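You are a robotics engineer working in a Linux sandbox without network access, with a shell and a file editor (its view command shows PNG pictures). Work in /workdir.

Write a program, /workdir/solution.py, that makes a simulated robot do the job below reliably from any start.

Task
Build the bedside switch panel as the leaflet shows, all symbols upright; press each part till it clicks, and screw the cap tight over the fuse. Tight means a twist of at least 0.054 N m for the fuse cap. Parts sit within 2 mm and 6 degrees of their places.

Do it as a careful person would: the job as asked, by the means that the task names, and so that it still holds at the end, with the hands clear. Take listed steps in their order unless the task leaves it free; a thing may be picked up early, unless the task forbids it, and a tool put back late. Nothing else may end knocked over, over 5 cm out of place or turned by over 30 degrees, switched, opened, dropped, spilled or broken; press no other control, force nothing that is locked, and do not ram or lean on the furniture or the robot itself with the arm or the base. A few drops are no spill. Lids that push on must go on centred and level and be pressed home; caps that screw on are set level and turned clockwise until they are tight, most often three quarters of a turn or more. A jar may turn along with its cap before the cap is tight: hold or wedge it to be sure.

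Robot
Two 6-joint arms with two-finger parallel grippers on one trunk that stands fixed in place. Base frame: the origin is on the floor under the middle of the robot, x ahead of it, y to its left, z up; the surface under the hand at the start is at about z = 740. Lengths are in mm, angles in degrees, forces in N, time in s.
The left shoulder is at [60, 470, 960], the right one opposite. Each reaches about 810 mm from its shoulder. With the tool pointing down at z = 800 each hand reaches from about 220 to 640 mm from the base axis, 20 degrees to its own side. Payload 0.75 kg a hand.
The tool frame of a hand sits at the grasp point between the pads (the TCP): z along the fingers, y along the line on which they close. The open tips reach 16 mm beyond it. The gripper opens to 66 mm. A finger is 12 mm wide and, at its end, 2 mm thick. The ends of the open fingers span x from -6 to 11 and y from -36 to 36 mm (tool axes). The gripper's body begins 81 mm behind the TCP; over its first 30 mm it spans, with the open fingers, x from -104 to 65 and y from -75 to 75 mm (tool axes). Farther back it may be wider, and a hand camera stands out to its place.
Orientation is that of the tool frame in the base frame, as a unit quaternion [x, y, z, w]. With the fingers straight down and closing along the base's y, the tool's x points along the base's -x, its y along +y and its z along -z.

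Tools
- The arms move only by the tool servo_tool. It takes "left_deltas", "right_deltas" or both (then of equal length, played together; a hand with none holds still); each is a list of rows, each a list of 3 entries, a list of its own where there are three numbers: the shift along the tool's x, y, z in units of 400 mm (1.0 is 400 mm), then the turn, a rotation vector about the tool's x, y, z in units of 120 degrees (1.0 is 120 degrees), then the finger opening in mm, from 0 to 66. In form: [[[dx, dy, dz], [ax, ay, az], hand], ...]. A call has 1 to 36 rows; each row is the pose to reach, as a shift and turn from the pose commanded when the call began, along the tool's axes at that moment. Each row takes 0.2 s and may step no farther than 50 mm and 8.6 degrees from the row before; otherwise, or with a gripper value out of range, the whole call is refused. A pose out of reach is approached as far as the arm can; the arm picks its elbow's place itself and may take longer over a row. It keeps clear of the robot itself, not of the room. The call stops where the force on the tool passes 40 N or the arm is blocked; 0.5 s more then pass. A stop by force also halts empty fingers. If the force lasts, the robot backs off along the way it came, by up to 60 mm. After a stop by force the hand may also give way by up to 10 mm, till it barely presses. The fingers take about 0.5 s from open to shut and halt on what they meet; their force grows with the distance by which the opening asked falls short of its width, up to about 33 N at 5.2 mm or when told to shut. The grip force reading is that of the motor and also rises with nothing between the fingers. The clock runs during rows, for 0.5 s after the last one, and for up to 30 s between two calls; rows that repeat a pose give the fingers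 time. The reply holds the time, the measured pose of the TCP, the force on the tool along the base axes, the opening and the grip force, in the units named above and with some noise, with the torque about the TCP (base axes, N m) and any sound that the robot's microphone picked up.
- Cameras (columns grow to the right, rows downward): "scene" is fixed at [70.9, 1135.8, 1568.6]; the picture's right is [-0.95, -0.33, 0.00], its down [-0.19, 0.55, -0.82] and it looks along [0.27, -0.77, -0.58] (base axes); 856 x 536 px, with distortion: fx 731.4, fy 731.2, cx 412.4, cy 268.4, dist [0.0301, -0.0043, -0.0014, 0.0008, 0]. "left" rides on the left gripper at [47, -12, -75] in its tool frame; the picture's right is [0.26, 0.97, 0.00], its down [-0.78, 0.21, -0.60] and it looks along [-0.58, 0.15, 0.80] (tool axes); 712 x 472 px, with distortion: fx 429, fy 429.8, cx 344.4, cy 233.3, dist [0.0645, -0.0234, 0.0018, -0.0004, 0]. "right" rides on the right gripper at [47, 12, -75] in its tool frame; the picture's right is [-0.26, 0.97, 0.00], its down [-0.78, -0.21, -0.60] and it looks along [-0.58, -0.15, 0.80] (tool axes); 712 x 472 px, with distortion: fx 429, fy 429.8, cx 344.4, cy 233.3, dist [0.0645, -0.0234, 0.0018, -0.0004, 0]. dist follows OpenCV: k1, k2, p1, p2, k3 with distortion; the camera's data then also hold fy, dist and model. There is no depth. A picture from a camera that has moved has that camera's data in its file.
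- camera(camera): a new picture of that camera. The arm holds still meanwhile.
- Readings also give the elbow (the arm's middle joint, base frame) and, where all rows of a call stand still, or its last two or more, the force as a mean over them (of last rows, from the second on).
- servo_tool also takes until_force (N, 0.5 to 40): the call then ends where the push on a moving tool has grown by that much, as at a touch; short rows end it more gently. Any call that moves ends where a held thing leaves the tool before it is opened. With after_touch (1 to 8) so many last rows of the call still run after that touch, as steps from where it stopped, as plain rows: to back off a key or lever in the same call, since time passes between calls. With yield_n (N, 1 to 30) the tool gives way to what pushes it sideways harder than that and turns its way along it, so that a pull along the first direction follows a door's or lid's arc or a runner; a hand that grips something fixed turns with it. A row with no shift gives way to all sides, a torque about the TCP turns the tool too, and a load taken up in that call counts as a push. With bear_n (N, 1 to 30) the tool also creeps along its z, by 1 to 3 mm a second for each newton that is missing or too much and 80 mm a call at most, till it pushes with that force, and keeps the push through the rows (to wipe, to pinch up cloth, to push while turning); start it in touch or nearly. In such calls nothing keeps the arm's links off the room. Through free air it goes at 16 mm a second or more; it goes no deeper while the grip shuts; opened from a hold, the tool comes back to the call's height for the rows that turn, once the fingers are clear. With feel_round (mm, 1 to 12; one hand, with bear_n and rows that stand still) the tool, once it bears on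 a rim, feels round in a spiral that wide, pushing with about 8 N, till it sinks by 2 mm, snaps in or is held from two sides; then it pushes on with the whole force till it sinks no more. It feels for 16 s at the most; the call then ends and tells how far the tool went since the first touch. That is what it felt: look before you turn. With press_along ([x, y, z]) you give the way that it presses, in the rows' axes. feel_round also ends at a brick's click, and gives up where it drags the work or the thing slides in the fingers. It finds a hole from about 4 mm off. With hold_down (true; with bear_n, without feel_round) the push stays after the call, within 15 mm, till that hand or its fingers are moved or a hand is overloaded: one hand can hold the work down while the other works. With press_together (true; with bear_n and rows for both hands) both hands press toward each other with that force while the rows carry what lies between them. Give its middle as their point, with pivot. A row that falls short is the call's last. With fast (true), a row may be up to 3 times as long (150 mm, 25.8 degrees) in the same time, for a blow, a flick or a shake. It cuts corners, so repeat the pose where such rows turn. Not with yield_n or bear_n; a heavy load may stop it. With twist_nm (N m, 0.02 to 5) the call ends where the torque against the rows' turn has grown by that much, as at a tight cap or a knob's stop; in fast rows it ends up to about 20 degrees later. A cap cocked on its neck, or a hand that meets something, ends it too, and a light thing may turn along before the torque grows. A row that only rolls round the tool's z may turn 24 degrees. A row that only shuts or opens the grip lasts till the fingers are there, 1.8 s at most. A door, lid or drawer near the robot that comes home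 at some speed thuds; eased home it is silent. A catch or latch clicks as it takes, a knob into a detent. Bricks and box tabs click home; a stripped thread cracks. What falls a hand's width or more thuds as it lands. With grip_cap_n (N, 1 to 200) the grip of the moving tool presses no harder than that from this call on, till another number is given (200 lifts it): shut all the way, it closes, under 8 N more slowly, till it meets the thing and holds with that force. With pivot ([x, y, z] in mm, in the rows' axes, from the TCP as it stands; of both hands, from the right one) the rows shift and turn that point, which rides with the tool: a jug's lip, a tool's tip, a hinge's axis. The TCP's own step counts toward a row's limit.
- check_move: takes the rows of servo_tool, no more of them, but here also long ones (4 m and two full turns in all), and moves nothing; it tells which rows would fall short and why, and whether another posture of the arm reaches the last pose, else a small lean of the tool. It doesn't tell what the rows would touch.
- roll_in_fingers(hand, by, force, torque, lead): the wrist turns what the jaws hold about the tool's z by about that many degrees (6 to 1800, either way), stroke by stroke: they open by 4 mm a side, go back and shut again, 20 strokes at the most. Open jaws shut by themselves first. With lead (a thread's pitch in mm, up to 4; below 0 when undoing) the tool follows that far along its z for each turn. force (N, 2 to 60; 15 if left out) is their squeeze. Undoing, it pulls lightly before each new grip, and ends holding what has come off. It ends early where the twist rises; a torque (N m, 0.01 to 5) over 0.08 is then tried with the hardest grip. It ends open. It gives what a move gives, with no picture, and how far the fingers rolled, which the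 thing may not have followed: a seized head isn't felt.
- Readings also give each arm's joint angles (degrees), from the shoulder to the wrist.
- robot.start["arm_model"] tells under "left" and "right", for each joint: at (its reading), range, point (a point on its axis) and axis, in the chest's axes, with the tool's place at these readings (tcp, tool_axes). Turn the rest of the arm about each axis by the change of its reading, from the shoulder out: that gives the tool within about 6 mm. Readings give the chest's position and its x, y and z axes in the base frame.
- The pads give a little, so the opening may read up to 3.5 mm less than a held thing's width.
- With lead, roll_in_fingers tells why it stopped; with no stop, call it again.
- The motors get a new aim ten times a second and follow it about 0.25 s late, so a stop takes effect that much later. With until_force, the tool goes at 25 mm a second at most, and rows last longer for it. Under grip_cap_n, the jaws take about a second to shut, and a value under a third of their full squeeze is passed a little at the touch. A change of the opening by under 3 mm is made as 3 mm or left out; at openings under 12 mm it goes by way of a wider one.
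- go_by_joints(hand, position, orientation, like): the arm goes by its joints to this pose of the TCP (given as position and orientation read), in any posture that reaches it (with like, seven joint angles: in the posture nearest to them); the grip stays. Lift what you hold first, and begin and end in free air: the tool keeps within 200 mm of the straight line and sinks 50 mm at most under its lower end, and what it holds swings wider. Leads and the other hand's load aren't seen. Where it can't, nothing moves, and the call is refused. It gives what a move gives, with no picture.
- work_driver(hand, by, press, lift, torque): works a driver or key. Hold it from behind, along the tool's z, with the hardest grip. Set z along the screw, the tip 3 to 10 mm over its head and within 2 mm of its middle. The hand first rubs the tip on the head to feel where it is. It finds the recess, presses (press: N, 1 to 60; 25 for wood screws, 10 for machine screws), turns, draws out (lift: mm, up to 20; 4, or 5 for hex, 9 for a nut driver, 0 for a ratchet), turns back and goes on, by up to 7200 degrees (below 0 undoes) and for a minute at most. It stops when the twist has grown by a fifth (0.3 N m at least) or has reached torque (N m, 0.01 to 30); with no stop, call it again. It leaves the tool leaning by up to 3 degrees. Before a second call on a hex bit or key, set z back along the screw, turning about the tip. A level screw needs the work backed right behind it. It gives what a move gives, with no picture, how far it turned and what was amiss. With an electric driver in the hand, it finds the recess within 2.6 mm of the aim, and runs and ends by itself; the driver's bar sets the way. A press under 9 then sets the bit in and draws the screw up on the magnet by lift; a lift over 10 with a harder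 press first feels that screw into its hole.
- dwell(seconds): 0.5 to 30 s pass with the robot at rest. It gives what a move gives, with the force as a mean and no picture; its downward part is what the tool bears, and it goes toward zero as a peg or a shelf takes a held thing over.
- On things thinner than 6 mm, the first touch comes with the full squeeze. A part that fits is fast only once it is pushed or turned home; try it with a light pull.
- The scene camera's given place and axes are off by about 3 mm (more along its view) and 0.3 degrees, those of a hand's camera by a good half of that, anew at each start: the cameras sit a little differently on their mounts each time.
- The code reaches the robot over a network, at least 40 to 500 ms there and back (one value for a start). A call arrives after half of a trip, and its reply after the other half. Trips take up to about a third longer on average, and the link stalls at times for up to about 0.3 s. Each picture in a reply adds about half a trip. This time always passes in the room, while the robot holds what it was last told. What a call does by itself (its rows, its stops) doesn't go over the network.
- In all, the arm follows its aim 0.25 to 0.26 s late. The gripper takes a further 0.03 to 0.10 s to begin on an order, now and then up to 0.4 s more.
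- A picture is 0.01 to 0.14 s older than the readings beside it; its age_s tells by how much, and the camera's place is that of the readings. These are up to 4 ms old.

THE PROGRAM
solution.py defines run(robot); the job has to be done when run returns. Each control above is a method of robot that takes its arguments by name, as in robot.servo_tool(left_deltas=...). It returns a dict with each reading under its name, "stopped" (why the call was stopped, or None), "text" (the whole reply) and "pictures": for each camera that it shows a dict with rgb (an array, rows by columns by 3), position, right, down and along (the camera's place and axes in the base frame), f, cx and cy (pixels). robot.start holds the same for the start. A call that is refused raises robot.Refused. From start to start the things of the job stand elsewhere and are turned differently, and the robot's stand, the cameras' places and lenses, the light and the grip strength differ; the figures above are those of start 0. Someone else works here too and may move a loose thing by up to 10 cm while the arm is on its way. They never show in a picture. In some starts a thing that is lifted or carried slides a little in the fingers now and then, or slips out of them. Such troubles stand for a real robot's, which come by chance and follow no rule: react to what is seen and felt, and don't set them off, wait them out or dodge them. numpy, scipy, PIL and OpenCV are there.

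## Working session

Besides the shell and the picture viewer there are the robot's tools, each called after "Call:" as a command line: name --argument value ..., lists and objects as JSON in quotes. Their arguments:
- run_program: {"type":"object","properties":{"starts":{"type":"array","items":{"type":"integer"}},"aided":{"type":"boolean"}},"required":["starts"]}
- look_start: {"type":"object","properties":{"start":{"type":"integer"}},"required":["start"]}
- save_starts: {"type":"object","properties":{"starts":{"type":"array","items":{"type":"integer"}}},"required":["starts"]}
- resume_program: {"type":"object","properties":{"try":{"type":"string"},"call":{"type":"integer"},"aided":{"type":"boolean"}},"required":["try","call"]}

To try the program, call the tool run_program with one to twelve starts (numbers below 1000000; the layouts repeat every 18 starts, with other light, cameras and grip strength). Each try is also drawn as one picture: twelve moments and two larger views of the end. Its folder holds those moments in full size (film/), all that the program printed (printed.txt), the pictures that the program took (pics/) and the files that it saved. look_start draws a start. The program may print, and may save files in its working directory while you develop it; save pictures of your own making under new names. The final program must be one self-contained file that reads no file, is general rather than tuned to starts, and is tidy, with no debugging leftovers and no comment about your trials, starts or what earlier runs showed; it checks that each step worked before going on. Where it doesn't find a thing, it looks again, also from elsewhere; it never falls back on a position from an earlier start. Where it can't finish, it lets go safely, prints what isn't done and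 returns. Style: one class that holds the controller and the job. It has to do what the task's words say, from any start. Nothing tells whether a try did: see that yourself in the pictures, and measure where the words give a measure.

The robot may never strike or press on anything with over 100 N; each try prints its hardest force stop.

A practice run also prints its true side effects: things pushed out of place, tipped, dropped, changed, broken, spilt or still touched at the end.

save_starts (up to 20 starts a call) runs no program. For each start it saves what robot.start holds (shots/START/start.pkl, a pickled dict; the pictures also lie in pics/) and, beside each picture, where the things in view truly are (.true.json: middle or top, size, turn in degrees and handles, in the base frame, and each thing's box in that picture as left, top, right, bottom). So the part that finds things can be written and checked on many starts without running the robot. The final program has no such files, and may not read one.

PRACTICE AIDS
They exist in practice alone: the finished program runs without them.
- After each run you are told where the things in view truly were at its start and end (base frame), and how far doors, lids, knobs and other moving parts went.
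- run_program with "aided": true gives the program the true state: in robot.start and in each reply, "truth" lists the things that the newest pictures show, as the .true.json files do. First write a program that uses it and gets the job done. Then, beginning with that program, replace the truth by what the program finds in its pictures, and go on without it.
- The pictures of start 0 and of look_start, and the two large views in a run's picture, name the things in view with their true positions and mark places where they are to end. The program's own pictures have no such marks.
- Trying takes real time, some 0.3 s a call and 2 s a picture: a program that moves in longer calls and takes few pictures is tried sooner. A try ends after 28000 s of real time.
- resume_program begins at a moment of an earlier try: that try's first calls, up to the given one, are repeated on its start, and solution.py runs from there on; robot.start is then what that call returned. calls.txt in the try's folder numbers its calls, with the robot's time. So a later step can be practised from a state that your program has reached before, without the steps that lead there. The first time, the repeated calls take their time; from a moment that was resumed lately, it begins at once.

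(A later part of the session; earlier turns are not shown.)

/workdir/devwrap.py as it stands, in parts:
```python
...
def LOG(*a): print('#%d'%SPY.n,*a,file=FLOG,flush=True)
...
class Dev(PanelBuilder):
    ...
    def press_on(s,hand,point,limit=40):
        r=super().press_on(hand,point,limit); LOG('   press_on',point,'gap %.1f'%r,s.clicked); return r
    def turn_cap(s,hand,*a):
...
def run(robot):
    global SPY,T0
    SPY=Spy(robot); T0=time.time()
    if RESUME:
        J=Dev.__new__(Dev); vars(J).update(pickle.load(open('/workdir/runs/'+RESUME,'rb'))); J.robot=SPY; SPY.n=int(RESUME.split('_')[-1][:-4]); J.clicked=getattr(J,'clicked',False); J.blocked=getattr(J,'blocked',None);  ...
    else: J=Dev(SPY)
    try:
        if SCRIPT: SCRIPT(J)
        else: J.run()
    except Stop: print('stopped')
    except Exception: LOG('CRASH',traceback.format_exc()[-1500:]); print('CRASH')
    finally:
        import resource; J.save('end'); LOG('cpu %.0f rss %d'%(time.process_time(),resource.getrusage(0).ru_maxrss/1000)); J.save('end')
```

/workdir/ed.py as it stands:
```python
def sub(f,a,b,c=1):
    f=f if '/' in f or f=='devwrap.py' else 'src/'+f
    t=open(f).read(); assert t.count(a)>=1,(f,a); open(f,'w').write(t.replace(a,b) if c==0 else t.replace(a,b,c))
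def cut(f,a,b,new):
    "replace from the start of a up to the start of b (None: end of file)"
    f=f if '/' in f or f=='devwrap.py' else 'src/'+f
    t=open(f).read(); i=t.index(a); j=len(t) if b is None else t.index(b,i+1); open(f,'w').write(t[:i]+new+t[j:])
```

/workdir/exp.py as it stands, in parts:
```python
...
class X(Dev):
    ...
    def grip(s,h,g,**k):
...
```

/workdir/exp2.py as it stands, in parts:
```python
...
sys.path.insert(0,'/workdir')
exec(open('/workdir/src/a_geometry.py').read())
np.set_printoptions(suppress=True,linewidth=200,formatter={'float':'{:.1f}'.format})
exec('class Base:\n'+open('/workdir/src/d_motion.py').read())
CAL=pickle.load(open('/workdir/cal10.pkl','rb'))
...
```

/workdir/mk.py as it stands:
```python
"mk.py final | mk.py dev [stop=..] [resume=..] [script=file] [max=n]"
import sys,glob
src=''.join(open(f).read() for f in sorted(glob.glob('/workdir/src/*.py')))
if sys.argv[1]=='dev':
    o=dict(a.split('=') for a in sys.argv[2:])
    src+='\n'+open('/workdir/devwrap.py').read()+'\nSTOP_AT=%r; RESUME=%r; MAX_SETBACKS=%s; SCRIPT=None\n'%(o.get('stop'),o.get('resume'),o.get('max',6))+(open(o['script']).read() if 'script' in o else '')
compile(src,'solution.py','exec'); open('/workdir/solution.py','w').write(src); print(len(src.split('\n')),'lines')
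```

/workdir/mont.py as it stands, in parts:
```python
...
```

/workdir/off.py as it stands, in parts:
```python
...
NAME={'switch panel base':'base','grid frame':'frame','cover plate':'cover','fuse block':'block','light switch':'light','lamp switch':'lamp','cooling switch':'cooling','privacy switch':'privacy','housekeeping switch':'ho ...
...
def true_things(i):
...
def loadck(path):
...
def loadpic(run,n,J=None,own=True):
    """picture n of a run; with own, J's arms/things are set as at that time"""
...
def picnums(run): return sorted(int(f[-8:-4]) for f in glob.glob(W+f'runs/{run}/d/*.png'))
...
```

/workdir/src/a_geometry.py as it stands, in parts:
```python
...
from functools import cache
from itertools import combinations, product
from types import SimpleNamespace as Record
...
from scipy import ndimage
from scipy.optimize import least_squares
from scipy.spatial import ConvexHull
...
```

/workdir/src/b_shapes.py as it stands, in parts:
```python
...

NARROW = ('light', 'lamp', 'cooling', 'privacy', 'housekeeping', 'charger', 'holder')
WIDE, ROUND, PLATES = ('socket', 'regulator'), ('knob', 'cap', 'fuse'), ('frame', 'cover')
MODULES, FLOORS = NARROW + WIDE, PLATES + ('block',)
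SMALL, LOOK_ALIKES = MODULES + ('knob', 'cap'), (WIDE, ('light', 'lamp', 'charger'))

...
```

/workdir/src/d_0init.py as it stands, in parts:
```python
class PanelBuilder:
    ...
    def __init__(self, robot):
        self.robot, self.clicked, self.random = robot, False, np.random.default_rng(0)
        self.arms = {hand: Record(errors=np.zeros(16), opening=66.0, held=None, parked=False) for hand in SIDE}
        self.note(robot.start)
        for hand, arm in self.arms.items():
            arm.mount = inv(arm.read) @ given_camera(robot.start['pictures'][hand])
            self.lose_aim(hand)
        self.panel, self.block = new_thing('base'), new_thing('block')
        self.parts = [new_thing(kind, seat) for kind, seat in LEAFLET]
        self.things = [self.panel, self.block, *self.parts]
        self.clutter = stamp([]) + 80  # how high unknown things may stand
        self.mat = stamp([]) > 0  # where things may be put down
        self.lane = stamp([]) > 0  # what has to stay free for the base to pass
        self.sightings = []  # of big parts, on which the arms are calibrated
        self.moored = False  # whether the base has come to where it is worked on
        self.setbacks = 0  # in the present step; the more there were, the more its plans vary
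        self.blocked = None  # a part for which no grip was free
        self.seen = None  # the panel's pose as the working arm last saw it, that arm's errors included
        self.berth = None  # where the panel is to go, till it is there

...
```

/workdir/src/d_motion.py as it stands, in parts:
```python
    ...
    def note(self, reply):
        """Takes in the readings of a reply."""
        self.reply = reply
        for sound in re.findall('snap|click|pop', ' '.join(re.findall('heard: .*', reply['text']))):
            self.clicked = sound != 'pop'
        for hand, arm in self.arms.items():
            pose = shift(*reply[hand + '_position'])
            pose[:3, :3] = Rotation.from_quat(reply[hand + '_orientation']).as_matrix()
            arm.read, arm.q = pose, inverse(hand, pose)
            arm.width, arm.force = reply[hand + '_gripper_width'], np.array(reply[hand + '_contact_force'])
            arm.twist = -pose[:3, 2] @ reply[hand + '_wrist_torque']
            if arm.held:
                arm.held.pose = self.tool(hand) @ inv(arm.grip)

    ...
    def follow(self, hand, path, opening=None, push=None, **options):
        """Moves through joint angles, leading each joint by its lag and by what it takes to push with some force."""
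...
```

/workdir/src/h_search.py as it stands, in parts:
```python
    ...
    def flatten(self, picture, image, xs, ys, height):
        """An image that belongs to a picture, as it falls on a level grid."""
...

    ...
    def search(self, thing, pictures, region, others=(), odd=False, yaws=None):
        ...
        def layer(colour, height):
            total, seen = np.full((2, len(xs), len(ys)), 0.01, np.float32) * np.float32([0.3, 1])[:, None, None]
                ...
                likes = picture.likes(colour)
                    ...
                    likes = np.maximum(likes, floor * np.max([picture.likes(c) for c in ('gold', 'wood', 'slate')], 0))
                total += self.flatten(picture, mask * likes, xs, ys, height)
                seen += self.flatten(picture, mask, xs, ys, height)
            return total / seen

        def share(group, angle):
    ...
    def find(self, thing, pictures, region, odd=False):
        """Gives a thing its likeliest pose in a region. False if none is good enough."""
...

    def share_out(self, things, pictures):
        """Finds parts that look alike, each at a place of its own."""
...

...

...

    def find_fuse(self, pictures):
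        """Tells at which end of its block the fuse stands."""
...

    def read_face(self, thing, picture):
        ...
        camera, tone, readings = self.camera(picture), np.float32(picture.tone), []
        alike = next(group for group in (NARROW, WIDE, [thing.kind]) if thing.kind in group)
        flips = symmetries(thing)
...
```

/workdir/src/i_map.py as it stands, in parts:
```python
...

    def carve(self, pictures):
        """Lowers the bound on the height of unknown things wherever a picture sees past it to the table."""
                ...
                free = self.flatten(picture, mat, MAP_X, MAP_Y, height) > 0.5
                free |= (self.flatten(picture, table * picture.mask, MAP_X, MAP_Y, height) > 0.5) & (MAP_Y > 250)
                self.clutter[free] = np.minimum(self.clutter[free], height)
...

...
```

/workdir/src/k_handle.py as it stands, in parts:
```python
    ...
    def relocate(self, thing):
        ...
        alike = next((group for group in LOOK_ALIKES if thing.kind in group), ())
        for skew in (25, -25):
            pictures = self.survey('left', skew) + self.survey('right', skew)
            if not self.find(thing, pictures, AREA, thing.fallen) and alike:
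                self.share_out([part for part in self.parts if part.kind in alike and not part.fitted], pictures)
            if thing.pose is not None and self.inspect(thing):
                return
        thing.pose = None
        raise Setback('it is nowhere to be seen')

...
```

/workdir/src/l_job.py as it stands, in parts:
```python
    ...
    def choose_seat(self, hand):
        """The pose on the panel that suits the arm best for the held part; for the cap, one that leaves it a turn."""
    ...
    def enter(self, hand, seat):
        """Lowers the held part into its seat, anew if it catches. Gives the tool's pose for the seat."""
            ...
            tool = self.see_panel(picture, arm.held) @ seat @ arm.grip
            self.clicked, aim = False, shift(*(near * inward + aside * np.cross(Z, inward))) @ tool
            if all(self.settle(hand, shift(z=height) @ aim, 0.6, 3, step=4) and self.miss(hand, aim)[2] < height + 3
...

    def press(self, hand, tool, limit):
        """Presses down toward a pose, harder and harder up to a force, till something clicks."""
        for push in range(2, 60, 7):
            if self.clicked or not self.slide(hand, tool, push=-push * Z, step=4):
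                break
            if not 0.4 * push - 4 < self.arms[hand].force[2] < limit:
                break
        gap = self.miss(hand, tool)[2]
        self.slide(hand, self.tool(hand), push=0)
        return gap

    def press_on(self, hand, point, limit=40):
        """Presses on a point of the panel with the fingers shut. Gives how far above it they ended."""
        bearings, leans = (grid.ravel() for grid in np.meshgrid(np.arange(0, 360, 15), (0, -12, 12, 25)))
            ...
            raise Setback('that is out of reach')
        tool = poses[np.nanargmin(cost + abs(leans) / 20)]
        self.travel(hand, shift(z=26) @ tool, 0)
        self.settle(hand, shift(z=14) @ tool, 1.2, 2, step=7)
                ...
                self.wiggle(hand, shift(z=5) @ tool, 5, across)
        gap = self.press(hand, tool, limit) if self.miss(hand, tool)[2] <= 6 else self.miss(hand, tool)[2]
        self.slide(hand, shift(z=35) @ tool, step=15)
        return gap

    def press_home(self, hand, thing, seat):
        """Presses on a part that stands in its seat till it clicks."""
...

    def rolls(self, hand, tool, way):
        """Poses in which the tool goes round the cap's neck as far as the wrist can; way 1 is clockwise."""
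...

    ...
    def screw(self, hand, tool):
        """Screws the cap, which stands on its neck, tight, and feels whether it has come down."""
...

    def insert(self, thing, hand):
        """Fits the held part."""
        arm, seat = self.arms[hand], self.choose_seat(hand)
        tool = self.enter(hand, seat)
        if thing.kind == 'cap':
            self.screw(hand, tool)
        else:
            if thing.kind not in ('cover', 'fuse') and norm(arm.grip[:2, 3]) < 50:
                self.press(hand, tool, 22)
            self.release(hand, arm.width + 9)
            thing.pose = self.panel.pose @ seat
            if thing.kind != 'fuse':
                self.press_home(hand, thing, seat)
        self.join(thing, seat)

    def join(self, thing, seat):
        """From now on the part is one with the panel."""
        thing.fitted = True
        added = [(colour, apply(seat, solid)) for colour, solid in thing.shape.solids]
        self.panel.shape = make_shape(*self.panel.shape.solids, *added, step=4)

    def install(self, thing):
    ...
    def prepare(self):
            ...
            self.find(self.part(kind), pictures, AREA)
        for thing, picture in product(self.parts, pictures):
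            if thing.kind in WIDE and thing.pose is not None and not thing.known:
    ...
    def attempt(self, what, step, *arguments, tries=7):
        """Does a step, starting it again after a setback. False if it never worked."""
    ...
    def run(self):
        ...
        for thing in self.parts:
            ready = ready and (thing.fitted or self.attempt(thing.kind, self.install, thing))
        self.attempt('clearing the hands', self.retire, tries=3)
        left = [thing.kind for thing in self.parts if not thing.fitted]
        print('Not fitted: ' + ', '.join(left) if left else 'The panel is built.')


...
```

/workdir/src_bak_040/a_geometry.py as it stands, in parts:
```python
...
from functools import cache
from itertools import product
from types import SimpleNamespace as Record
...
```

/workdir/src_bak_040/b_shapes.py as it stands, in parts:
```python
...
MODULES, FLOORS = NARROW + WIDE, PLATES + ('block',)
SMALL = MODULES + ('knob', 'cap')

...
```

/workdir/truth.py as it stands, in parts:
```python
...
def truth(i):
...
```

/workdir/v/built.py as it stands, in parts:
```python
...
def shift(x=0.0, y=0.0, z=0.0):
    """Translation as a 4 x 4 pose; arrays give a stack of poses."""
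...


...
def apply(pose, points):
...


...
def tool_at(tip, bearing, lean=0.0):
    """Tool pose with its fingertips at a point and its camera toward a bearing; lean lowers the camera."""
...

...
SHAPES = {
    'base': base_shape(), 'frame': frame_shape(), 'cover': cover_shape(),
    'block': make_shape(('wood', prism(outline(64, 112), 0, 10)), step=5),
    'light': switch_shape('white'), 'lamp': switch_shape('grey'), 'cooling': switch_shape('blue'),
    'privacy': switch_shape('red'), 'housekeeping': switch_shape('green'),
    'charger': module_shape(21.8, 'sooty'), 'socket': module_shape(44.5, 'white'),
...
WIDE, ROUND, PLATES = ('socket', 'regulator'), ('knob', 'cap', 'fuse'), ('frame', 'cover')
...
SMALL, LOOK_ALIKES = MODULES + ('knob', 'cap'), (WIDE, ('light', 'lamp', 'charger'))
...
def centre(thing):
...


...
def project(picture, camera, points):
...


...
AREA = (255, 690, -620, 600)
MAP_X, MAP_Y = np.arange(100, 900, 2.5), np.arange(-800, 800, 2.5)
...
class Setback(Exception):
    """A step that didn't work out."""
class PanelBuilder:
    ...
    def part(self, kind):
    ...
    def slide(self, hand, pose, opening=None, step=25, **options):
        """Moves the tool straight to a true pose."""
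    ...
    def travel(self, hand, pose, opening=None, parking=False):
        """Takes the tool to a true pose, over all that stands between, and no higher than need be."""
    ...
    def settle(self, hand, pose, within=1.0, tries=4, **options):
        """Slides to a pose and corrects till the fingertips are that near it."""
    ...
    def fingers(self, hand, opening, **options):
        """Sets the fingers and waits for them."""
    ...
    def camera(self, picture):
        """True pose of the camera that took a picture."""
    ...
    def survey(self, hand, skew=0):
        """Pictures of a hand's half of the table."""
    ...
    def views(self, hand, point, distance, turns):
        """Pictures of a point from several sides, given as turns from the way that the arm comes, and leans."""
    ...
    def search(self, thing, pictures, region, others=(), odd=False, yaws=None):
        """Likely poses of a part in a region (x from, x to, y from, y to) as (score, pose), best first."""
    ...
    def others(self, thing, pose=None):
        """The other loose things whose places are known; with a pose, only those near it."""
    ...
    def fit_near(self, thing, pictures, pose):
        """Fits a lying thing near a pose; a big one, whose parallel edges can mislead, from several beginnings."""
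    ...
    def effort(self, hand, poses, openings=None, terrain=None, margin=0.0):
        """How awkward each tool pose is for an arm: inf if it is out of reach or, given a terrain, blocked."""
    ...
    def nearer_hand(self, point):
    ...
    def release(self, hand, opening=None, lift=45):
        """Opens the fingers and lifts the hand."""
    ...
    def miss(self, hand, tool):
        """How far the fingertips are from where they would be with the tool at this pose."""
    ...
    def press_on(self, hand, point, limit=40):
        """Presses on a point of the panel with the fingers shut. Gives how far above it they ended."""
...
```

```bash
cd /workdir; cat > s1.py <<'E'
def pull(J,h,t,seat,grip):
    a=J.arms[h]; tool=J.seen@seat@grip
    J.travel(h,shift(z=50)@tool,40); J.settle(h,shift(z=14)@tool,1,3); J.settle(h,tool,1,3,step=5); LOG('grip',J.fingers(h,0))
    tool=J.tool(h)
    for f in (0,3,6,9,12):
        J.slide(h,shift(z=4)@tool,push=f*Z,step=4); m=J.miss(h,tool)
        if m[2]>3: break
    J.slide(h,tool,push=0,step=4); J.release(h,40)
def SCRIPT(J):
    t=J.part('knob'); h='right'; P=np.array([0,0,63.2])
    def look(): J.views(h,centre(J.panel),260,[(0,-10)]); LOG('truth',[(x['name'][:5],x['centre'][2],x['foot_top_z']) for x in SPY.truth if 'regul' in x['name'] or 'frame' in x['name'] or 'cover' in x['name']])
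    gs=[shift(z=8.5)@tool_at(-2*Z,b) for b in range(0,360,30)]; g=min(gs,key=lambda g:J.effort(h,(J.seen@t.seat@g)[None])[0])
    look(); J.clicked=False; J.press_on(h,P,36); look()
    pull(J,h,t,t.seat,g); look()
    for k in range(2):
        if not J.clicked: J.press_on(h,P,36); look()
    pull(J,h,t,t.seat,g); look()
E
python3 mk.py dev resume=046_start4/ck_938.pkl script=s1.py
```

```text
1830 lines
```

Call:
resume_program --try "046_start4" --call 938 --aided true

```text
start 4: the program ran to its end; ended at 1961 s after 47 calls; force stops 0; side effects: none; picture: runs/050_start4/film.png
truly, at the start (base frame, mm): switch panel base middle [552.0, -8.0, 766.0], turned -83.0 degrees; fuse middle [360.0, -325.0, 756.0], turned -91.0 degrees; grid frame middle [516.0, 228.0, 745.0], turned 92.0 degrees; light switch middle [453.0, 381.0, 751.0], turned -86.0 degrees; light switch middle [375.0, -160.0, 751.0], turned 180.0 degrees; lamp switch middle [397.0, 65.0, 751.0], turned 23.0 degrees; cooling switch middle [385.0, 354.0, 751.0], turned 74.0 degrees; fan regulator middle [286.0, -204.0, 761.0], turned -154.0 degrees; socket module middle [355.0, 229.0, 755.0], turned -84.0 degrees; charger module middle [392.0, -15.0, 751.0], turned 68.0 degrees; privacy switch middle [295.0, 68.0, 751.0], turned 107.0 degrees; housekeeping switch middle [367.0, -85.0, 751.0], turned 25.0 degrees; fuse holder middle [292.0, 346.0, 751.0], turned -155.0 degrees; fuse cap middle [325.0, -377.0, 748.0], turned 178.0 degrees; cover plate middle [536.0, -247.0, 745.0], turned 92.0 degrees; regulator knob middle [384.0, -229.0, 747.0], turned -178.0 degrees
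truly, at the end (base frame, mm): switch panel base middle [343.0, -27.0, 766.0], turned -94.0 degrees; grid frame middle [343.0, -27.0, 793.0], turned -94.0 degrees; light switch middle [380.0, 4.0, 795.0], turned -94.0 degrees; light switch middle [382.0, 26.0, 795.0], turned -94.0 degrees; lamp switch middle [379.0, -19.0, 795.0], turned -94.0 degrees; cooling switch middle [377.0, -41.0, 795.0], turned -94.0 degrees; fan regulator middle [375.0, -75.0, 798.0], turned -94.0 degrees; socket module middle [311.0, 20.0, 793.0], turned -94.0 degrees; charger module middle [309.0, -13.0, 793.0], turned -94.0 degrees; privacy switch middle [307.0, -36.0, 795.0], turned -94.0 degrees; housekeeping switch middle [306.0, -58.0, 795.0], turned -95.0 degrees; fuse holder middle [304.0, -81.0, 795.0], turned -94.0 degrees; fuse cap middle [304.0, -81.0, 818.0], turned -114.0 degrees; cover plate middle [343.0, -27.0, 799.0], turned 86.0 degrees; regulator knob middle [375.0, -75.0, 816.0], turned -166.0 degrees; pickle pot middle [374.0, 467.0, 759.0], turned -90.0 degrees
truly, parts that move: breakfast box left front ear turns from 90 (shut) to 0 (open) degrees: -0 at the start, -0 to -0 on the way, -0 at the end
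```

```bash
cd /workdir; cut -c1-170 runs/050_start4/log.txt
```

```text
#940 truth [('grid ', 792.0, [787.0, 798.0]), ('fan r', 798.0, [777.0, 819.0]), ('cover', 799.0, [794.0, 804.0]), ('regul', 816.0, [809.0, 824.0])]
#944     slide push 2.0 miss [-0.5 0.4 0.7] F [-0.6 -1.1 8.4] w 0.0
#945     slide push 2.0 miss [-0.5 0.4 0.8] F [-5.0 -7.4 4.0] w 0.0
#946     slide push 9.0 miss [-0.5 0.5 0.7] F [3.6 8.5 10.7] w 0.0
#947     slide push 16.0 miss [-0.4 0.4 0.6] F [-2.4 -4.8 18.3] w 0.0
#948     heard: snap
#948     slide push 23.0 miss [-0.7 0.2 0.6] F [-6.4 -9.1 26.5] w 0.0
#950    press_on [0.0 0.0 63.2] gap 0.6 True
#952 truth [('grid ', 793.0, [787.0, 798.0]), ('fan r', 798.0, [777.0, 819.0]), ('cover', 799.0, [794.0, 804.0]), ('regul', 816.0, [809.0, 824.0])]
#958 grip 22.2
#959     slide push 0.0 miss [-2.1 -1.6 -3.6] F [-2.5 -1.6 -11.0] w 22.2
#960     slide push 3.0 miss [-1.2 -1.3 -3.0] F [-1.9 -1.4 -12.1] w 22.2
#961     slide push 6.0 miss [-0.8 -0.9 -2.7] F [0.5 2.1 -12.1] w 22.2
#962     slide push 9.0 miss [-1.4 -0.8 -2.0] F [0.2 1.3 -15.5] w 22.2
#963     slide push 12.0 miss [-0.5 0.3 -1.0] F [3.8 7.0 -15.1] w 22.2
#964     slide push 0.0 miss [0.3 -0.5 -0.3] F [0.3 -2.1 4.1] w 22.2
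#968 truth [('grid ', 793.0, [787.0, 798.0]), ('fan r', 798.0, [777.0, 819.0]), ('cover', 799.0, [794.0, 804.0]), ('regul', 816.0, [809.0, 824.0])]
#975 grip 22.2
#976     slide push 0.0 miss [-2.2 -1.3 -3.0] F [-1.6 -1.7 -11.2] w 22.2
#977     slide push 3.0 miss [-1.6 -0.8 -2.6] F [-1.2 -0.9 -11.6] w 22.2
#978     slide push 6.0 miss [-0.7 -0.3 -2.2] F [-0.5 1.4 -13.9] w 22.2
#979     slide push 9.0 miss [-0.6 -0.0 -1.8] F [4.0 5.4 -14.5] w 22.2
#980     slide push 12.0 miss [-0.8 0.1 -1.2] F [4.6 9.3 -14.2] w 22.2
#981     slide push 0.0 miss [-0.7 -0.9 0.1] F [-0.5 -0.3 8.6] w 22.2
#985 truth [('grid ', 793.0, [787.0, 798.0]), ('fan r', 798.0, [777.0, 819.0]), ('cover', 799.0, [794.0, 804.0]), ('regul', 816.0, [809.0, 824.0])]
#985 ==== end real 58 sim 1961
#985 cpu 2 rss 143
#985 ==== end real 58 sim 1961
```

```bash
cd /workdir; cat > p1.py <<'E'
from ed import *
sub('d_0init.py',"self.robot, self.clicked, self.random = robot, False, np.random.default_rng(0)","self.robot, self.random = robot, np.random.default_rng(0)\n        self.snaps = self.pops = 0  # how often a part was heard to click home and to spring loose")
sub('d_motion.py',"""        for sound in re.findall('snap|click|pop', ' '.join(re.findall('heard: .*', reply['text']))):
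            self.clicked = sound != 'pop'
""","""        sounds = ' '.join(re.findall('heard: .*', reply['text']))
        self.snaps += sounds.count('snap') + sounds.count('click')
        self.pops += sounds.count('pop')
""")
sub('l_job.py',"self.clicked, aim = False, shift(*(near * inward + aside * np.cross(Z, inward))) @ tool","aim = shift(*(near * inward + aside * np.cross(Z, inward))) @ tool")
cut('l_job.py',"    def press(self","    def press_on",'''    def press(self, hand, tool, limit):
        """Presses down toward a pose, harder and harder up to a force, till something clicks. Gives the gap left."""
        arm, snaps = self.arms[hand], self.snaps
        for push in range(2, 60, 5):
            if not self.slide(hand, tool, push=-push * Z, step=4):
                return self.miss(hand, tool)[2]
            if self.snaps > snaps or not 0.4 * push - 4 < arm.force[2] < limit:
                break
        gap = self.miss(hand, tool)[2]
        self.follow(hand, [arm.q] * 4, push=-np.linspace(0.75 * push, 1, 4)[:, None] * Z)
        return gap

''')
cut('l_job.py',"    def press_home","    def rolls",'''    def clicks_owed(self):
        """How many of the parts in the panel have not clicked, or have sprung loose again."""
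        return sum(thing.fitted and thing.kind not in ('fuse', 'cap') for thing in self.parts) + self.pops - self.snaps

    def press_home(self, hand, thing, tries):
        """Presses on a part that stands in its seat till it clicks."""
        snaps, top = self.snaps, thing.shape.corners[:, 2].max() - 1.6 * (thing.kind in ROCKERS)
        if thing.kind == 'frame' and self.part('cover').fitted:
            thing, top = self.part('cover'), SHAPES['cover'].corners[:, 2].max()
        for x in (0, 45, -45, 0)[:tries]:
            point = apply(thing.seat, np.array([x * (thing.kind in PLATES), 0, top]))[0]
            if self.press_on(hand, point) > 6 or self.snaps > snaps:
                break

    def secure(self, hand):
        """Presses on the fitted parts in turn, the likeliest first, till all that sprang loose have clicked again."""
        frame, *others, last = [self.parts[0]] + [part for part in self.parts if part.fitted]
        for thing in [last, frame, *others[:0:-1]] * 2:
            if self.clicks_owed() > 0 and thing.kind not in ('fuse', 'cap', 'regulator' * self.part('knob').fitted):
                self.press_home(hand, thing, 1)

''')
E
cat an12.py; grep -h "heard" runs/04[4-6]*/log.txt | sed 's/#[0-9]* *//' | sort | uniq -c
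```

```text
"offline prepare on a dev run's first pictures"
from off import *
import resource
for run in sys.argv[1:]:
    ns=picnums(run); i=int(run.split('start')[1]); ck=min(int(f.split('_')[-1][:-4]) for f in glob.glob(f'runs/{run}/ck_*.pkl') if not f.endswith('ck_0.pkl'))
    J=loadck(f'{run}/ck_{ck}.pkl'); J.setbacks=0; t0=time.process_time()
    for t in J.things: t.shape=SHAPES[t.kind]
    for t in J.things[1:]:
        if t.kind not in PLATES: t.pose=None; t.known=t.checked=False
    ps=[loadpic(run,n,J,own=False)[1] for n in ns if n<=ck]
    for kind in ('fuse', 'privacy', 'cooling', 'housekeeping', 'holder'): J.find(J.part(kind),ps,AREA)
    for g in LOOK_ALIKES: J.share_out([t for t in J.parts if t.kind in g],ps)
    for k in ('knob','cap'): J.find(J.part(k),ps,AREA)
    for t,p in product(J.parts,ps):
        if t.kind in WIDE and t.pose is not None and not t.known: J.read_face(t,p)
    T=true_things(i); out=[]
    for t in J.parts:
        if t.pose is None: out.append(t.kind+' None'); continue
        x=min(T,key=lambda x:norm(x.t['centre']-centre(t))); d=norm(x.t['centre']-centre(t))
        if x.kind!=t.kind or d>9: out.append('%s=%s d%.0f'%(t.kind,x.kind,d))
    print(run,out,'cpu %.0f rss %d'%(time.process_time()-t0,resource.getrusage(0).ru_maxrss/1000))
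      3 heard: pop
     88 heard: snap
```

```bash
cd /workdir; cat > p1.py <<'E'
from ed import *
sub('d_0init.py',"self.robot, self.clicked, self.random = robot, False, np.random.default_rng(0)","self.robot, self.random = robot, np.random.default_rng(0)\n        self.snaps = self.pops = 0  # how often a part was heard to click home and to spring loose")
sub('d_motion.py',"""        for sound in re.findall('snap|click|pop', ' '.join(re.findall('heard: .*', reply['text']))):
            self.clicked = sound != 'pop'
""","""        sounds = ' '.join(re.findall('heard: .*', reply['text']))
        self.snaps += sounds.count('snap') + sounds.count('click')
        self.pops += sounds.count('pop')
""")
sub('l_job.py',"self.clicked, aim = False, shift(*(near * inward + aside * np.cross(Z, inward))) @ tool","aim = shift(*(near * inward + aside * np.cross(Z, inward))) @ tool")
cut('l_job.py',"    def press(self","    def press_on",'''    def press(self, hand, tool, limit):
        """Presses down toward a pose, harder and harder up to a force, till something clicks. Gives the gap left."""
        arm, snaps = self.arms[hand], self.snaps
        for push in range(2, 60, 5):
            if not self.slide(hand, tool, push=-push * Z, step=4):
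                return self.miss(hand, tool)[2]
            if self.snaps > snaps or not 0.4 * push - 4 < arm.force[2] < limit:
                break
        gap = self.miss(hand, tool)[2]
        self.follow(hand, [arm.q] * 4, push=-np.linspace(0.7 * push, 1, 4)[:, None] * Z)
        return gap

''')
sub('l_job.py',"""        tool = poses[np.nanargmin(cost + abs(leans) / 20)]
""","""        tool, snaps = poses[np.nanargmin(cost + abs(leans) / 20)], self.snaps
""")
sub('l_job.py',"""        gap = self.press(hand, tool, limit) if self.miss(hand, tool)[2] <= 6 else self.miss(hand, tool)[2]
""","""        gap = self.miss(hand, tool)[2]
        if gap <= 6 and self.snaps == snaps:
            gap = self.press(hand, tool, limit)
""")
cut('l_job.py',"    def press_home","    def rolls",'''    def press_home(self, hand, thing, tries):
        """Presses on a part that stands in its seat till something clicks."""
        snaps, top = self.snaps, thing.shape.corners[:, 2].max() - 1.6 * (thing.kind in ROCKERS)
        for x in (0, 0, 45, -45)[:tries]:
            point = apply(thing.seat, np.array([x * (thing.kind in PLATES), 0, top]))[0]
            if self.press_on(hand, point) > 6 or self.snaps > snaps:
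                break

    def loose(self):
        """How many of the fitted parts have sprung loose again."""
        return sum(part.fitted and part.kind not in ('fuse', 'cap') for part in self.parts) + self.pops - self.snaps

    def secure(self):
        """Presses on the fitted parts in turn, the likeliest first, till none is loose."""
        fitted = [part for part in self.parts if part.fitted]
        for thing in (fitted[-1:] + fitted[:1] + fitted[-2:0:-1]) * 2:
            above = [part for part in fitted if norm(part.seat[:2, 3] - thing.seat[:2, 3]) < 1][-1]
            if self.loose() > 0 and above.kind != 'fuse':
                self.press_home(self.nearer_hand((self.panel.pose @ thing.seat)[:3, 3]), above, 1)

''')
cut('l_job.py',"    def insert(self","    def join",'''    def insert(self, thing, hand):
        """Fits the held part."""
        arm, seat, snaps = self.arms[hand], self.choose_seat(hand), self.snaps
        tool = self.enter(hand, seat)
        if thing.kind == 'cap':
            self.screw(hand, tool)
        elif thing.kind == 'fuse':
            self.release(hand, arm.width + 9)
        else:
            if self.snaps == snaps and thing.kind != 'cover' and norm(arm.grip[:2, 3]) < 50:
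                self.press(hand, tool, 22)
            self.release(hand, arm.width + 9)
            thing.pose = self.panel.pose @ seat
            if self.snaps == snaps:
                self.press_home(hand, thing, 4)
            if self.snaps == snaps:
                thing.checked = False
                raise Setback('it does not click')
        self.join(thing, seat)

''')
sub('l_job.py',"""            ready = ready and (thing.fitted or self.attempt(thing.kind, self.install, thing))
""","""            pops = self.pops
            ready = ready and (thing.fitted or self.attempt(thing.kind, self.install, thing))
            if self.pops > pops:
                self.attempt('a part that sprang loose', self.secure, tries=2)
""")
sub('l_job.py',"""        print('Not fitted: ' + ', '.join(left) if left else 'The panel is built.')
""","""        if left:
            print('Not fitted: ' + ', '.join(left))
        if self.loose() > 0:
            print('A part sprang loose and did not click again.')
        elif not left:
            print('The panel is built.')
""")
sub('b_shapes.py',"""NARROW = ('light', 'lamp', 'cooling', 'privacy', 'housekeeping', 'charger', 'holder')
""","""ROCKERS = ('light', 'lamp', 'cooling', 'privacy', 'housekeeping')
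NARROW = ROCKERS + ('charger', 'holder')
""")
sub('devwrap.py',"'gap %.1f'%r,s.clicked)","'gap %.1f'%r,s.snaps,s.pops)")
sub('devwrap.py',"J.clicked=getattr(J,'clicked',False);","J.pops=getattr(J,'pops',0); J.snaps=getattr(J,'snaps',sum(p.fitted and p.kind not in('fuse','cap') for p in J.parts));")
E
python3 p1.py; time python3 an12.py 045_start0 045_start3 045_start8 045_start10 046_start4 046_start6 046_start7 046_start14
```

```text
045_start0 [] cpu 51 rss 574
045_start3 ['frame=frame d11', 'light=light d10', 'privacy=privacy d11', 'holder=holder d10', 'knob=block d296'] cpu 53 rss 584
045_start8 ['cover=cover d9'] cpu 51 rss 591
045_start10 [] cpu 55 rss 597
046_start4 [] cpu 52 rss 601
046_start6 ['knob=knob d10'] cpu 53 rss 603
046_start7 ['frame=frame d13', 'light=light d15', 'light=light d13', 'lamp=lamp d13', 'cooling=cooling d14', 'regulator=regulator d15', 'socket=socket d14', 'charger=charger d14', 'privacy=privacy d14', 'housekeeping=housekeeping d14', 'holder=holder d13', 'cover=cover d16', 'fuse=fuse d16', 'cap=cap d14', 'knob=knob d15'] cpu 48 rss 606
046_start14 ['light=lamp d3', 'lamp=holder d82', 'cooling=light d2'] cpu 47 rss 606
real	6m56.240s
user	6m46.597s
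sys	0m5.913s
```

```bash
cd /workdir; cat truth.py | head -20; python3 - <<'E'
from off import *
import truth as T
for i in range(18):
    ts=T.truth(i); s=''
    for t in ts:
        k=NAME.get(t['name'])
        if k: s+='%s(%d,%d%s) '%(k[:4],t['centre'][0],t['centre'][1],',t%d'%t['tilt'] if t['tilt']>5 and k in ROUND+WIDE else "'" if t['tilt']<5 and k in NARROW else '')
    print(i,s)
E
```

```text
import json,glob
def truth(i):
    out=[]
    for f in sorted(glob.glob(f'shots/{i}/pics/*.true.json')):
        for t in json.load(open(f))['things']:
            if not any(o['name']==t['name'] and o['centre']==t['centre'] for o in out): out.append(t)
    return out
if __name__=='__main__':
    names={}
    for i in range(18):
        for t in truth(i): names.setdefault(t['name'],[]).append((i,t))
    for n,l in names.items():
        print(n,set(tuple(t['size']) for i,t in l), set(k for i,t in l for k in t))
        print('   '+' | '.join('%d:%d,%d,%d y%d t%d'%(i,*t['centre'],t['yaw'],t['tilt']) for i,t in l))
0 base(566,102) fuse(440,-208) fram(620,347) ligh(448,296) ligh(478,-90) lamp(363,426) cool(443,369) regu(380,-105) sock(401,129) char(412,-307) priv(437,455) hous(373,18) hold(321,174) cap(300,-131) cove(613,-189) knob(486,-315) 
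1 base(579,184) fuse(436,-114) fram(552,446) ligh(340,308) ligh(341,145) lamp(365,75) cool(420,178) regu(414,-5) sock(388,539) char(377,-260) priv(401,409) hous(446,112) hold(321,400) cap(354,238) cove(559,-66) knob(307,80) 
2 base(586,-38) fuse(405,-319) fram(580,207) ligh(317,277) ligh(349,-431) lamp(381,259) cool(421,80') regu(351,19) sock(416,147) char(433,-1) priv(354,-59) hous(368,-144) hold(338,158) cap(584,-492) cove(569,-288) knob(435,-167) 
3 base(598,-30) fram(639,262) ligh(346,385) ligh(319,-226) lamp(464,-30) cool(343,53) regu(395,-163) sock(337,135) char(404,-8) priv(419,321) hous(437,66) hold(351,226) cap(326,-128) cove(570,-273) knob(605,-220,t33) bloc(386,-339) 
4 base(552,-8) fuse(360,-325) fram(516,228) ligh(453,381) ligh(375,-160) lamp(397,65) cool(385,354) regu(286,-204) sock(355,229) char(392,-15) priv(295,68) hous(367,-85) hold(292,346) cap(325,-377,t88) cove(536,-247) knob(384,-229) 
5 base(579,10) fuse(432,-276) fram(581,264) ligh(410,292) ligh(372,-187) lamp(409,14) cool(411,-115) regu(334,92) sock(433,80) char(339,-20) priv(405,171) hous(405,-50) hold(312,278) cap(437,-345) cove(563,-294) knob(577,-280) 
6 base(547,-44) fuse(370,-336) fram(535,213) ligh(383,-14) ligh(382,-421) lamp(322,127) cool(314,328) regu(536,-239) sock(342,215) char(417,-191) priv(370,62) hous(298,7) hold(343,-90) cap(331,-206) cove(544,-383) knob(492,-348,t83) 
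7 base(600,-77) fuse(418,-411) fram(566,184) ligh(317,103) ligh(348,-322) lamp(390,104) cool(332,31) regu(329,-209) sock(323,-36) char(437,-164) priv(407,-24) hous(421,-98) hold(389,181) cap(558,-222,t88) cove(606,-339) knob(542,-332) 
8 base(586,119) fuse(410,-194) fram(572,361) ligh(393,232) ligh(320,13) lamp(387,73) cool(346,141) regu(371,-306) sock(410,385) char(329,-92) priv(358,463) hous(415,140) hold(420,-29) cap(331,-186) cove(586,-185) knob(578,-194) 
9 base(601,118) fuse(432,-238) fram(613,367) ligh(436,296) ligh(347,8) lamp(474,376) cool(464,-100) regu(445,32) sock(320,404) char(457,116) priv(401,428) hous(422,210) hold(375,-77) cap(528,-35) cove(609,-174) knob(370,-169) 
10 base(526,156) fuse(352,-134) fram(496,383) ligh(380,134) ligh(370,-22') lamp(332,425) cool(351,211) regu(359,42) sock(507,531) char(339,-216) priv(290,509) hous(286,72) hold(278,-53) cap(369,-71) cove(515,-134) knob(608,-135,t86) 
11 base(491,46) fuse(390,-258) fram(593,298) ligh(363,410) ligh(292,-164) lamp(349,181) cool(351,-87) regu(401,-158) sock(342,341) char(421,217) priv(346,259) hous(418,304) hold(300,75) cap(340,7) cove(548,-187) knob(298,-378) 
12 base(572,-90) fuse(424,-394) fram(564,144) ligh(447,264) ligh(438,-103) lamp(313,-61) cool(423,-251) regu(621,-272) sock(428,163) char(512,-279) priv(357,252) hous(377,-99) hold(370,14) cap(361,-191) cove(617,-424) knob(328,-310) 
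13 base(589,83) fuse(494,-227) fram(599,414) ligh(514,246) ligh(387,-46) lamp(374,349) cool(444,433) regu(325,254) sock(409,182) char(352,-296) priv(595,254) hous(436,67) hold(353,426) cap(521,-128) cove(640,-182) knob(428,-122) 
14 base(610,-205) fuse(449,-564) fram(583,40) ligh(337,29) ligh(407,-370) lamp(390,-219) cool(525,193) regu(357,-296) sock(439,194) char(433,-5) priv(445,70) hous(308,-422) hold(340,132) cap(621,-379) cove(614,-454) knob(471,-342) 
15 base(570,150) fuse(409,-204) fram(547,384) ligh(421,200) ligh(360,-311) lamp(367,301) cool(354,-98) regu(413,17) sock(345,223) char(425,-99) priv(331,385) hous(360,120) hold(328,-32) cap(542,-80,t88) cove(587,-120) knob(554,-6) 
16 base(517,56) fuse(390,-258) fram(527,326) ligh(284,313) ligh(384,-186) lamp(351,323) cool(306,122) regu(353,-110) sock(342,-11) char(452,-349) priv(353,387) hous(284,-85) hold(335,219) cap(331,-327) cove(514,-198) knob(524,-310,t83) 
17 base(519,149) fuse(380,-177) fram(601,420) ligh(283,357) ligh(371,127) lamp(337,192) cool(295,107) regu(343,24) sock(437,311) char(314,-271) priv(331,268) hous(459,443) hold(367,369) cap(454,-125) cove(579,-92) knob(334,-155) 
```

View /workdir/shots/14/pics/000_scene.png

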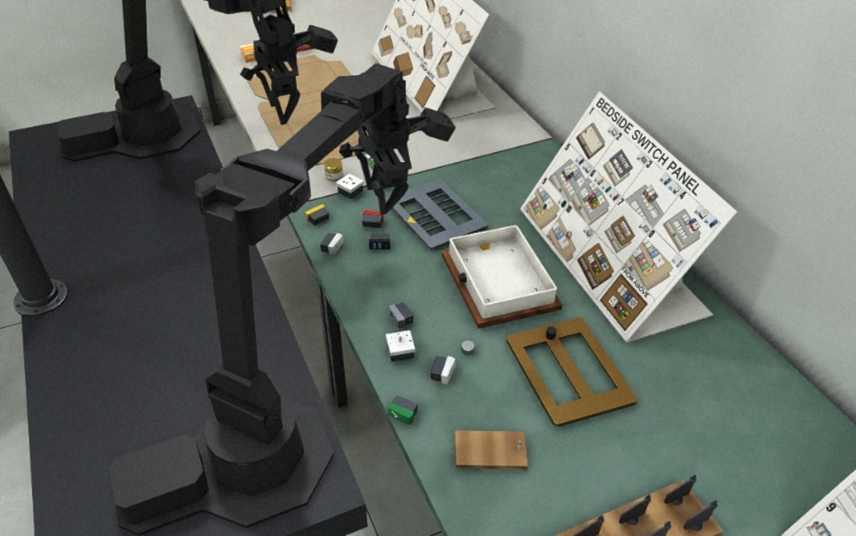

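```bash
cd /workdir; cat > p1.py <<'E'
from ed import *
sub('a_geometry.py',"from scipy.optimize import least_squares","from scipy.optimize import least_squares, linear_sum_assignment")
sub('a_geometry.py',"from itertools import combinations, product","from itertools import product")
sub('b_shapes.py',"SMALL, LOOK_ALIKES = MODULES + ('knob', 'cap'), (WIDE, ('light', 'lamp', 'charger'))","SMALL = MODULES + ('knob', 'cap')")
cut('h_search.py',"    def share_out","    def find_fuse",'''    def share_out(self, pictures):
        """Finds all the modules that are not yet fitted, each at a place of its own."""
        things = [thing for thing in self.parts if thing.kind in MODULES and not thing.fitted]
        for thing in things:
            thing.pose, thing.known, thing.checked = None, False, False
        trials = [(merit, row, pose) for row, thing in enumerate(things)
                  for merit, pose in self.trials(thing, pictures, AREA, thing.fallen, 0.6)]
        places, poses, merits = [], {}, np.zeros((len(things), len(trials)))
        for merit, row, pose in sorted(trials, key=lambda trial: -trial[0]):
            places.append(apply(pose, things[row].shape.middle)[0])
            column = (norm(np.subtract(places, places[-1]), axis=1) < 27).argmax()
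            if not merits[row, column]:
                merits[row, column], poses[row, column] = merit, pose
        for row, column in zip(*linear_sum_assignment(merits, maximize=True)):
            things[row].pose = poses.get((row, column))

''')
sub('h_search.py',"""                total += self.flatten(picture, mask * likes, xs, ys, height)
""","""                total += self.flatten(picture, mask * likes, xs, ys, height)
                if colour == 'mat' and ys[-1] > self.brim:
                    total += self.flatten(picture, mask * picture.likes('white'), xs, ys, height) * (ys > self.brim)
""")
sub('i_map.py',"(MAP_Y > 250)","(MAP_Y > self.brim)")
sub('i_map.py',"""    def carve(self""","""    def find_brim(self, pictures):
        \"\"\"Where, on the left, the green mat gives way to the pale table beside it.\"\"\"
        xs = np.arange(*AREA[:2], 10)
        mat = np.max([self.flatten(p, p.likes('mat') * p.mask, xs, MAP_Y, 0) > 0.3 for p in pictures], 0)
        return MAP_Y[mat.mean(0) > 0.3].max() - 25

    def carve(self""")
sub('d_0init.py',"""        self.lane =""","""        self.brim = np.inf  # the y from which on the table may be pale
        self.lane =""")
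cut('l_job.py',"        for kind in ('fuse', 'privacy'","        for thing, picture in product",'''        self.brim = self.find_brim(pictures)
        self.find(self.part('fuse'), pictures, AREA)
        self.share_out(pictures)
        for kind in ('knob', 'cap'):
            self.find(self.part(kind), pictures, AREA)
''')
cut('k_handle.py',"        alike = next(","            if thing.pose is not None and self.inspect",'''        for skew in (25, -25):
            pictures = self.survey('left', skew) + self.survey('right', skew)
            if thing.kind in MODULES:
                self.share_out(pictures)
            else:
                self.find(thing, pictures, AREA, thing.fallen)
''')
cut('./an12.py',"    for kind in ('fuse'","    for k in ('knob'","""    J.brim=J.find_brim(ps); J.find(J.part('fuse'),ps,AREA); J.share_out(ps)
""")
sub('./an12.py',"print(run,out,","print(run,J.brim,out,")
sub('./an12.py',"x=min(T,key=lambda x:norm(x.t['centre']-centre(t))); d=norm(x.t['centre']-centre(t))","x=min(T,key=lambda x:norm(x.t['centre']-centre(t)+off)); d=norm(x.t['centre']-centre(t)+off)")
sub('./an12.py',"out=[]","out=[]; off=centre(J.panel)-[x for x in T if x.kind=='base'][0].t['centre']; off[2]=0")
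sub('devwrap.py',"J.pops=getattr","J.brim=getattr(J,'brim',250); J.pops=getattr")
E
python3 p1.py; (python3 an12.py 045_start0 045_start3 045_start8 045_start10 > v/o1.txt &  python3 an12.py 046_start14 046_start4 046_start6 046_start7 > v/o2.txt; wait); cat v/o1.txt v/o2.txt
```

```text
045_start0 475.0 [] cpu 55 rss 584
045_start3 372.5 ['knob=light d61'] cpu 60 rss 597
045_start8 482.5 [] cpu 62 rss 606
045_start10 532.5 ['light=charger d318', 'fuse=fuse d10'] cpu 61 rss 611
046_start14 177.5 ['socket None'] cpu 53 rss 569
046_start4 380.0 [] cpu 63 rss 597
046_start6 330.0 ['knob None'] cpu 61 rss 605
046_start7 277.5 [] cpu 59 rss 614
```

```bash
cd /workdir; cat > an13.py <<'E'
"trial lists for kinds in a run's survey: an13.py run kind..."
from off import *
def load(run):
    ns=picnums(run); ck=min(int(f.split('_')[-1][:-4]) for f in glob.glob(f'runs/{run}/ck_*.pkl') if not f.endswith('ck_0.pkl'))
    J=loadck(f'{run}/ck_{ck}.pkl'); J.setbacks=0
    for t in J.things: t.shape=SHAPES[t.kind]
    ps=[loadpic(run,n,J,own=False)[1] for n in ns if n<=ck]; J.brim=J.find_brim(ps)
    return J,ps
if __name__=='__main__':
    run=sys.argv[1]; J,ps=load(run); T=true_things(int(run.split('start')[1])); off=centre(J.panel)-[x for x in T if x.kind=='base'][0].t['centre']; off[2]=0
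    for k in sys.argv[2:]:
        t=J.part(k)
        if k in MODULES:
            for o in J.parts:
                if o.kind in SMALL: o.pose=None
        print(k,[(x.t['centre'],x.t['tilt'],x.t['yaw']) for x in T if x.kind==k])
        for score,pose in J.search(t,ps,AREA,J.others(t))[:12]:
            f=J.fit_near(t,ps,pose); c=apply(f.pose,t.shape.middle)[0]-off; x=min(T,key=lambda x:norm(x.t['centre']-c))
            print('  %.2f %.2f/%d merit %.2f'%(score,f.share,f.count,score+2*f.share),c.round(),'t%.0f'%np.degrees(np.arccos(f.pose[2,2])),x.kind,'%.0f'%norm(x.t['centre']-c))
E
(python3 an13.py 045_start10 light > v/o1.txt; python3 an13.py 045_start3 knob >> v/o1.txt) & (python3 an13.py 046_start14 socket > v/o2.txt; python3 an13.py 046_start6 knob >> v/o2.txt); wait; cat v/o1.txt v/o2.txt
```

```text
light [([380.0, 134.0, 751.0], 86, 153.0), ([370.0, -22.0, 757.0], 0, -76.0)]
  1.00 0.09/1252 merit 1.19 [563. 562. 757.] t0 socket 64
  1.00 0.10/1401 merit 1.19 [595. 569. 757.] t0 socket 96
  0.99 0.11/275 merit 1.22 [417. 564. 757.] t0 socket 96
  0.98 0.12/305 merit 1.22 [328. 567. 757.] t0 privacy 69
  0.98 0.31/337 merit 1.60 [ 665. -620.  757.] t0 knob 488
  0.94 0.47/1126 merit 1.89 [502. 519. 757.] t0 socket 13
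  0.92 0.38/1524 merit 1.68 [658.  68. 757.] t0 base 159
  0.92 0.44/581 merit 1.79 [ 676. -513.  757.] t0 knob 384
  0.90 0.41/1634 merit 1.72 [663.   7. 757.] t0 knob 153
  0.89 0.81/610 merit 2.50 [381. 132. 751.] t86 light 2
  0.82 0.74/654 merit 2.30 [329. 423. 751.] t86 lamp 3
  0.81 0.46/184 merit 1.72 [ 394. -529.  757.] t0 charger 318
knob [([605.0, -220.0, 752.0], 33, -159.0)]
  0.98 0.03/93 merit 1.04 [251. 542. 752.] t90 light 184
  0.98 0.03/92 merit 1.03 [250. 544. 748.] t0 light 186
  0.83 0.51/187 merit 1.85 [295. 420. 752.] t90 light 61
  0.83 0.34/208 merit 1.51 [299. 417. 748.] t0 light 57
  0.82 0.03/274 merit 0.89 [331. 447. 748.] t0 light 63
  0.82 0.03/278 merit 0.89 [332. 446. 752.] t90 light 62
  0.82 0.04/272 merit 0.90 [313. 472. 752.] t90 light 93
  0.81 0.10/242 merit 1.01 [317. 491. 748.] t0 light 110
  0.81 0.22/186 merit 1.24 [301. 513. 752.] t90 light 136
  0.81 0.26/182 merit 1.33 [300. 512. 747.] t0 light 135
  0.78 0.39/146 merit 1.56 [386. 413. 752.] t90 light 49
  0.78 0.48/749 merit 1.73 [ 604. -222.  752.] t90 knob 2
socket [([439.0, 194.0, 756.0], 0, -153.0)]
  1.00 0.08/857 merit 1.15 [625. 231. 755.] t0 cooling 107
  0.99 0.11/306 merit 1.22 [369. 262. 755.] t0 socket 97
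  0.98 0.21/305 merit 1.39 [304. 345. 755.] t0 socket 203
  0.97 0.21/230 merit 1.40 [304. 239. 755.] t0 holder 113
  0.96 0.25/345 merit 1.45 [462. 229. 755.] t0 socket 42
  0.95 0.09/527 merit 1.13 [646. 594. 755.] t0 cooling 419
  0.90 0.27/180 merit 1.44 [258. 596. 755.] t0 socket 441
  0.90 0.74/468 merit 2.37 [ 357. -297.  755.] t0 regulator 6
  0.90 0.13/300 merit 1.17 [300. 594. 755.] t0 socket 423
  0.58 0.33/323 merit 1.24 [ 405. -370.  755.] t0 light 5
  0.56 0.33/380 merit 1.21 [334.  30. 755.] t0 light 5
  0.55 0.33/138 merit 1.20 [ 261. -379.  755.] t0 housekeeping 64
knob [([492.0, -348.0, 751.0], 83, -22.0)]
  0.94 0.05/186 merit 1.04 [280. 394. 752.] t90 cooling 74
  0.94 0.06/181 merit 1.06 [280. 392. 747.] t0 cooling 73
  0.93 0.07/147 merit 1.07 [268. 426. 752.] t90 cooling 108
  0.93 0.09/152 merit 1.12 [272. 429. 747.] t0 cooling 109
  0.92 0.08/119 merit 1.08 [261. 458. 752.] t90 cooling 141
  0.92 0.06/132 merit 1.05 [262. 459. 748.] t0 cooling 142
  0.89 0.14/599 merit 1.16 [556. 416. 747.] t0 frame 205
  0.89 0.04/657 merit 0.97 [582. 403. 752.] t90 frame 196
  0.89 0.26/230 merit 1.42 [408. 362. 752.] t90 cooling 100
  0.89 0.13/215 merit 1.15 [412. 365. 747.] t0 cooling 105
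  0.88 0.04/653 merit 0.97 [617. 373. 748.] tnan frame 180
  0.88 0.05/482 merit 0.99 [623. 453. 752.] t90 frame 256/workdir/an13.py:19: RuntimeWarning: invalid value encountered in arccos
  print('  %.2f %.2f/%d merit %.2f'%(score,f.share,f.count,score+2*f.share),c.round(),'t%.0f'%np.degrees(np.arccos(f.pose[2,2])),x.kind,'%.0f'%norm(x.t['centre']-c))
```

```bash
cd /workdir; cat > t.py <<'E'
from an13 import *
ims=[]
for run,pt in (('046_start14',(439,194)),('045_start10',(507,531))):
    J,ps=load(run)
    c=[(norm(project(p,J.camera(p),np.array([[*pt,770.]]))[0]-[344,200]),k) for k,p in enumerate(ps)]
    for _,k in sorted(c)[:3]:
        p=ps[k]; cam=J.camera(p); T=np.float32(p.tone)
        u=project(p,cam,np.array([[pt[0]+3,pt[1],771.],[pt[0]+60,J.brim+70,740],[pt[0]-70,J.brim+50,740],[pt[0]+120,J.brim+50,740]]))
        print(run,p.n,[np.median(T[max(0,int(v)-9):int(v)+9,max(0,int(x)-9):int(x)+9].reshape(-1,3),0) for x,v in u])
        ims.append(cv2.resize(p.rgb[...,::-1],None,fx=.6,fy=.6))
cv2.imwrite('v/m.png',np.vstack([np.hstack(ims[:3]),np.hstack(ims[3:])]))
E
python3 t.py 2>&1 | grep -v Warn
```

```text
046_start14 30 [array([0.16, 0.1 , 0.86], dtype=float32), array([0.21, 0.05, 0.57], dtype=float32), array([0.2 , 0.04, 0.54], dtype=float32), array([0.22, 0.05, 0.51], dtype=float32)]
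046_start14 28 [array([0.16, 0.09, 0.78], dtype=float32), array([ 0.19,  0.07, -1.48], dtype=float32), array([0.19, 0.04, 0.54], dtype=float32), array([ 0.17,  0.06, -1.34], dtype=float32)]
046_start14 3 [array([0.19, 0.09, 0.82], dtype=float32), array([0.21, 0.05, 0.53], dtype=float32), array([0.2 , 0.04, 0.56], dtype=float32), array([0.1 , 0.22, 0.06], dtype=float32)]
045_start10 38 [array([0.18, 0.09, 0.88], dtype=float32), array([0.2 , 0.05, 0.55], dtype=float32), array([ 0.18,  0.05, -0.32], dtype=float32), array([0.2 , 0.06, 0.61], dtype=float32)]
045_start10 36 [array([0.19, 0.1 , 0.87], dtype=float32), array([0.21, 0.06, 0.6 ], dtype=float32), array([0.2 , 0.05, 0.58], dtype=float32), array([0.21, 0.05, 0.58], dtype=float32)]
045_start10 46 [array([0.18, 0.09, 0.91], dtype=float32), array([0.2 , 0.05, 0.67], dtype=float32), array([0.19, 0.05, 0.65], dtype=float32), array([0.2 , 0.06, 0.69], dtype=float32)]
```

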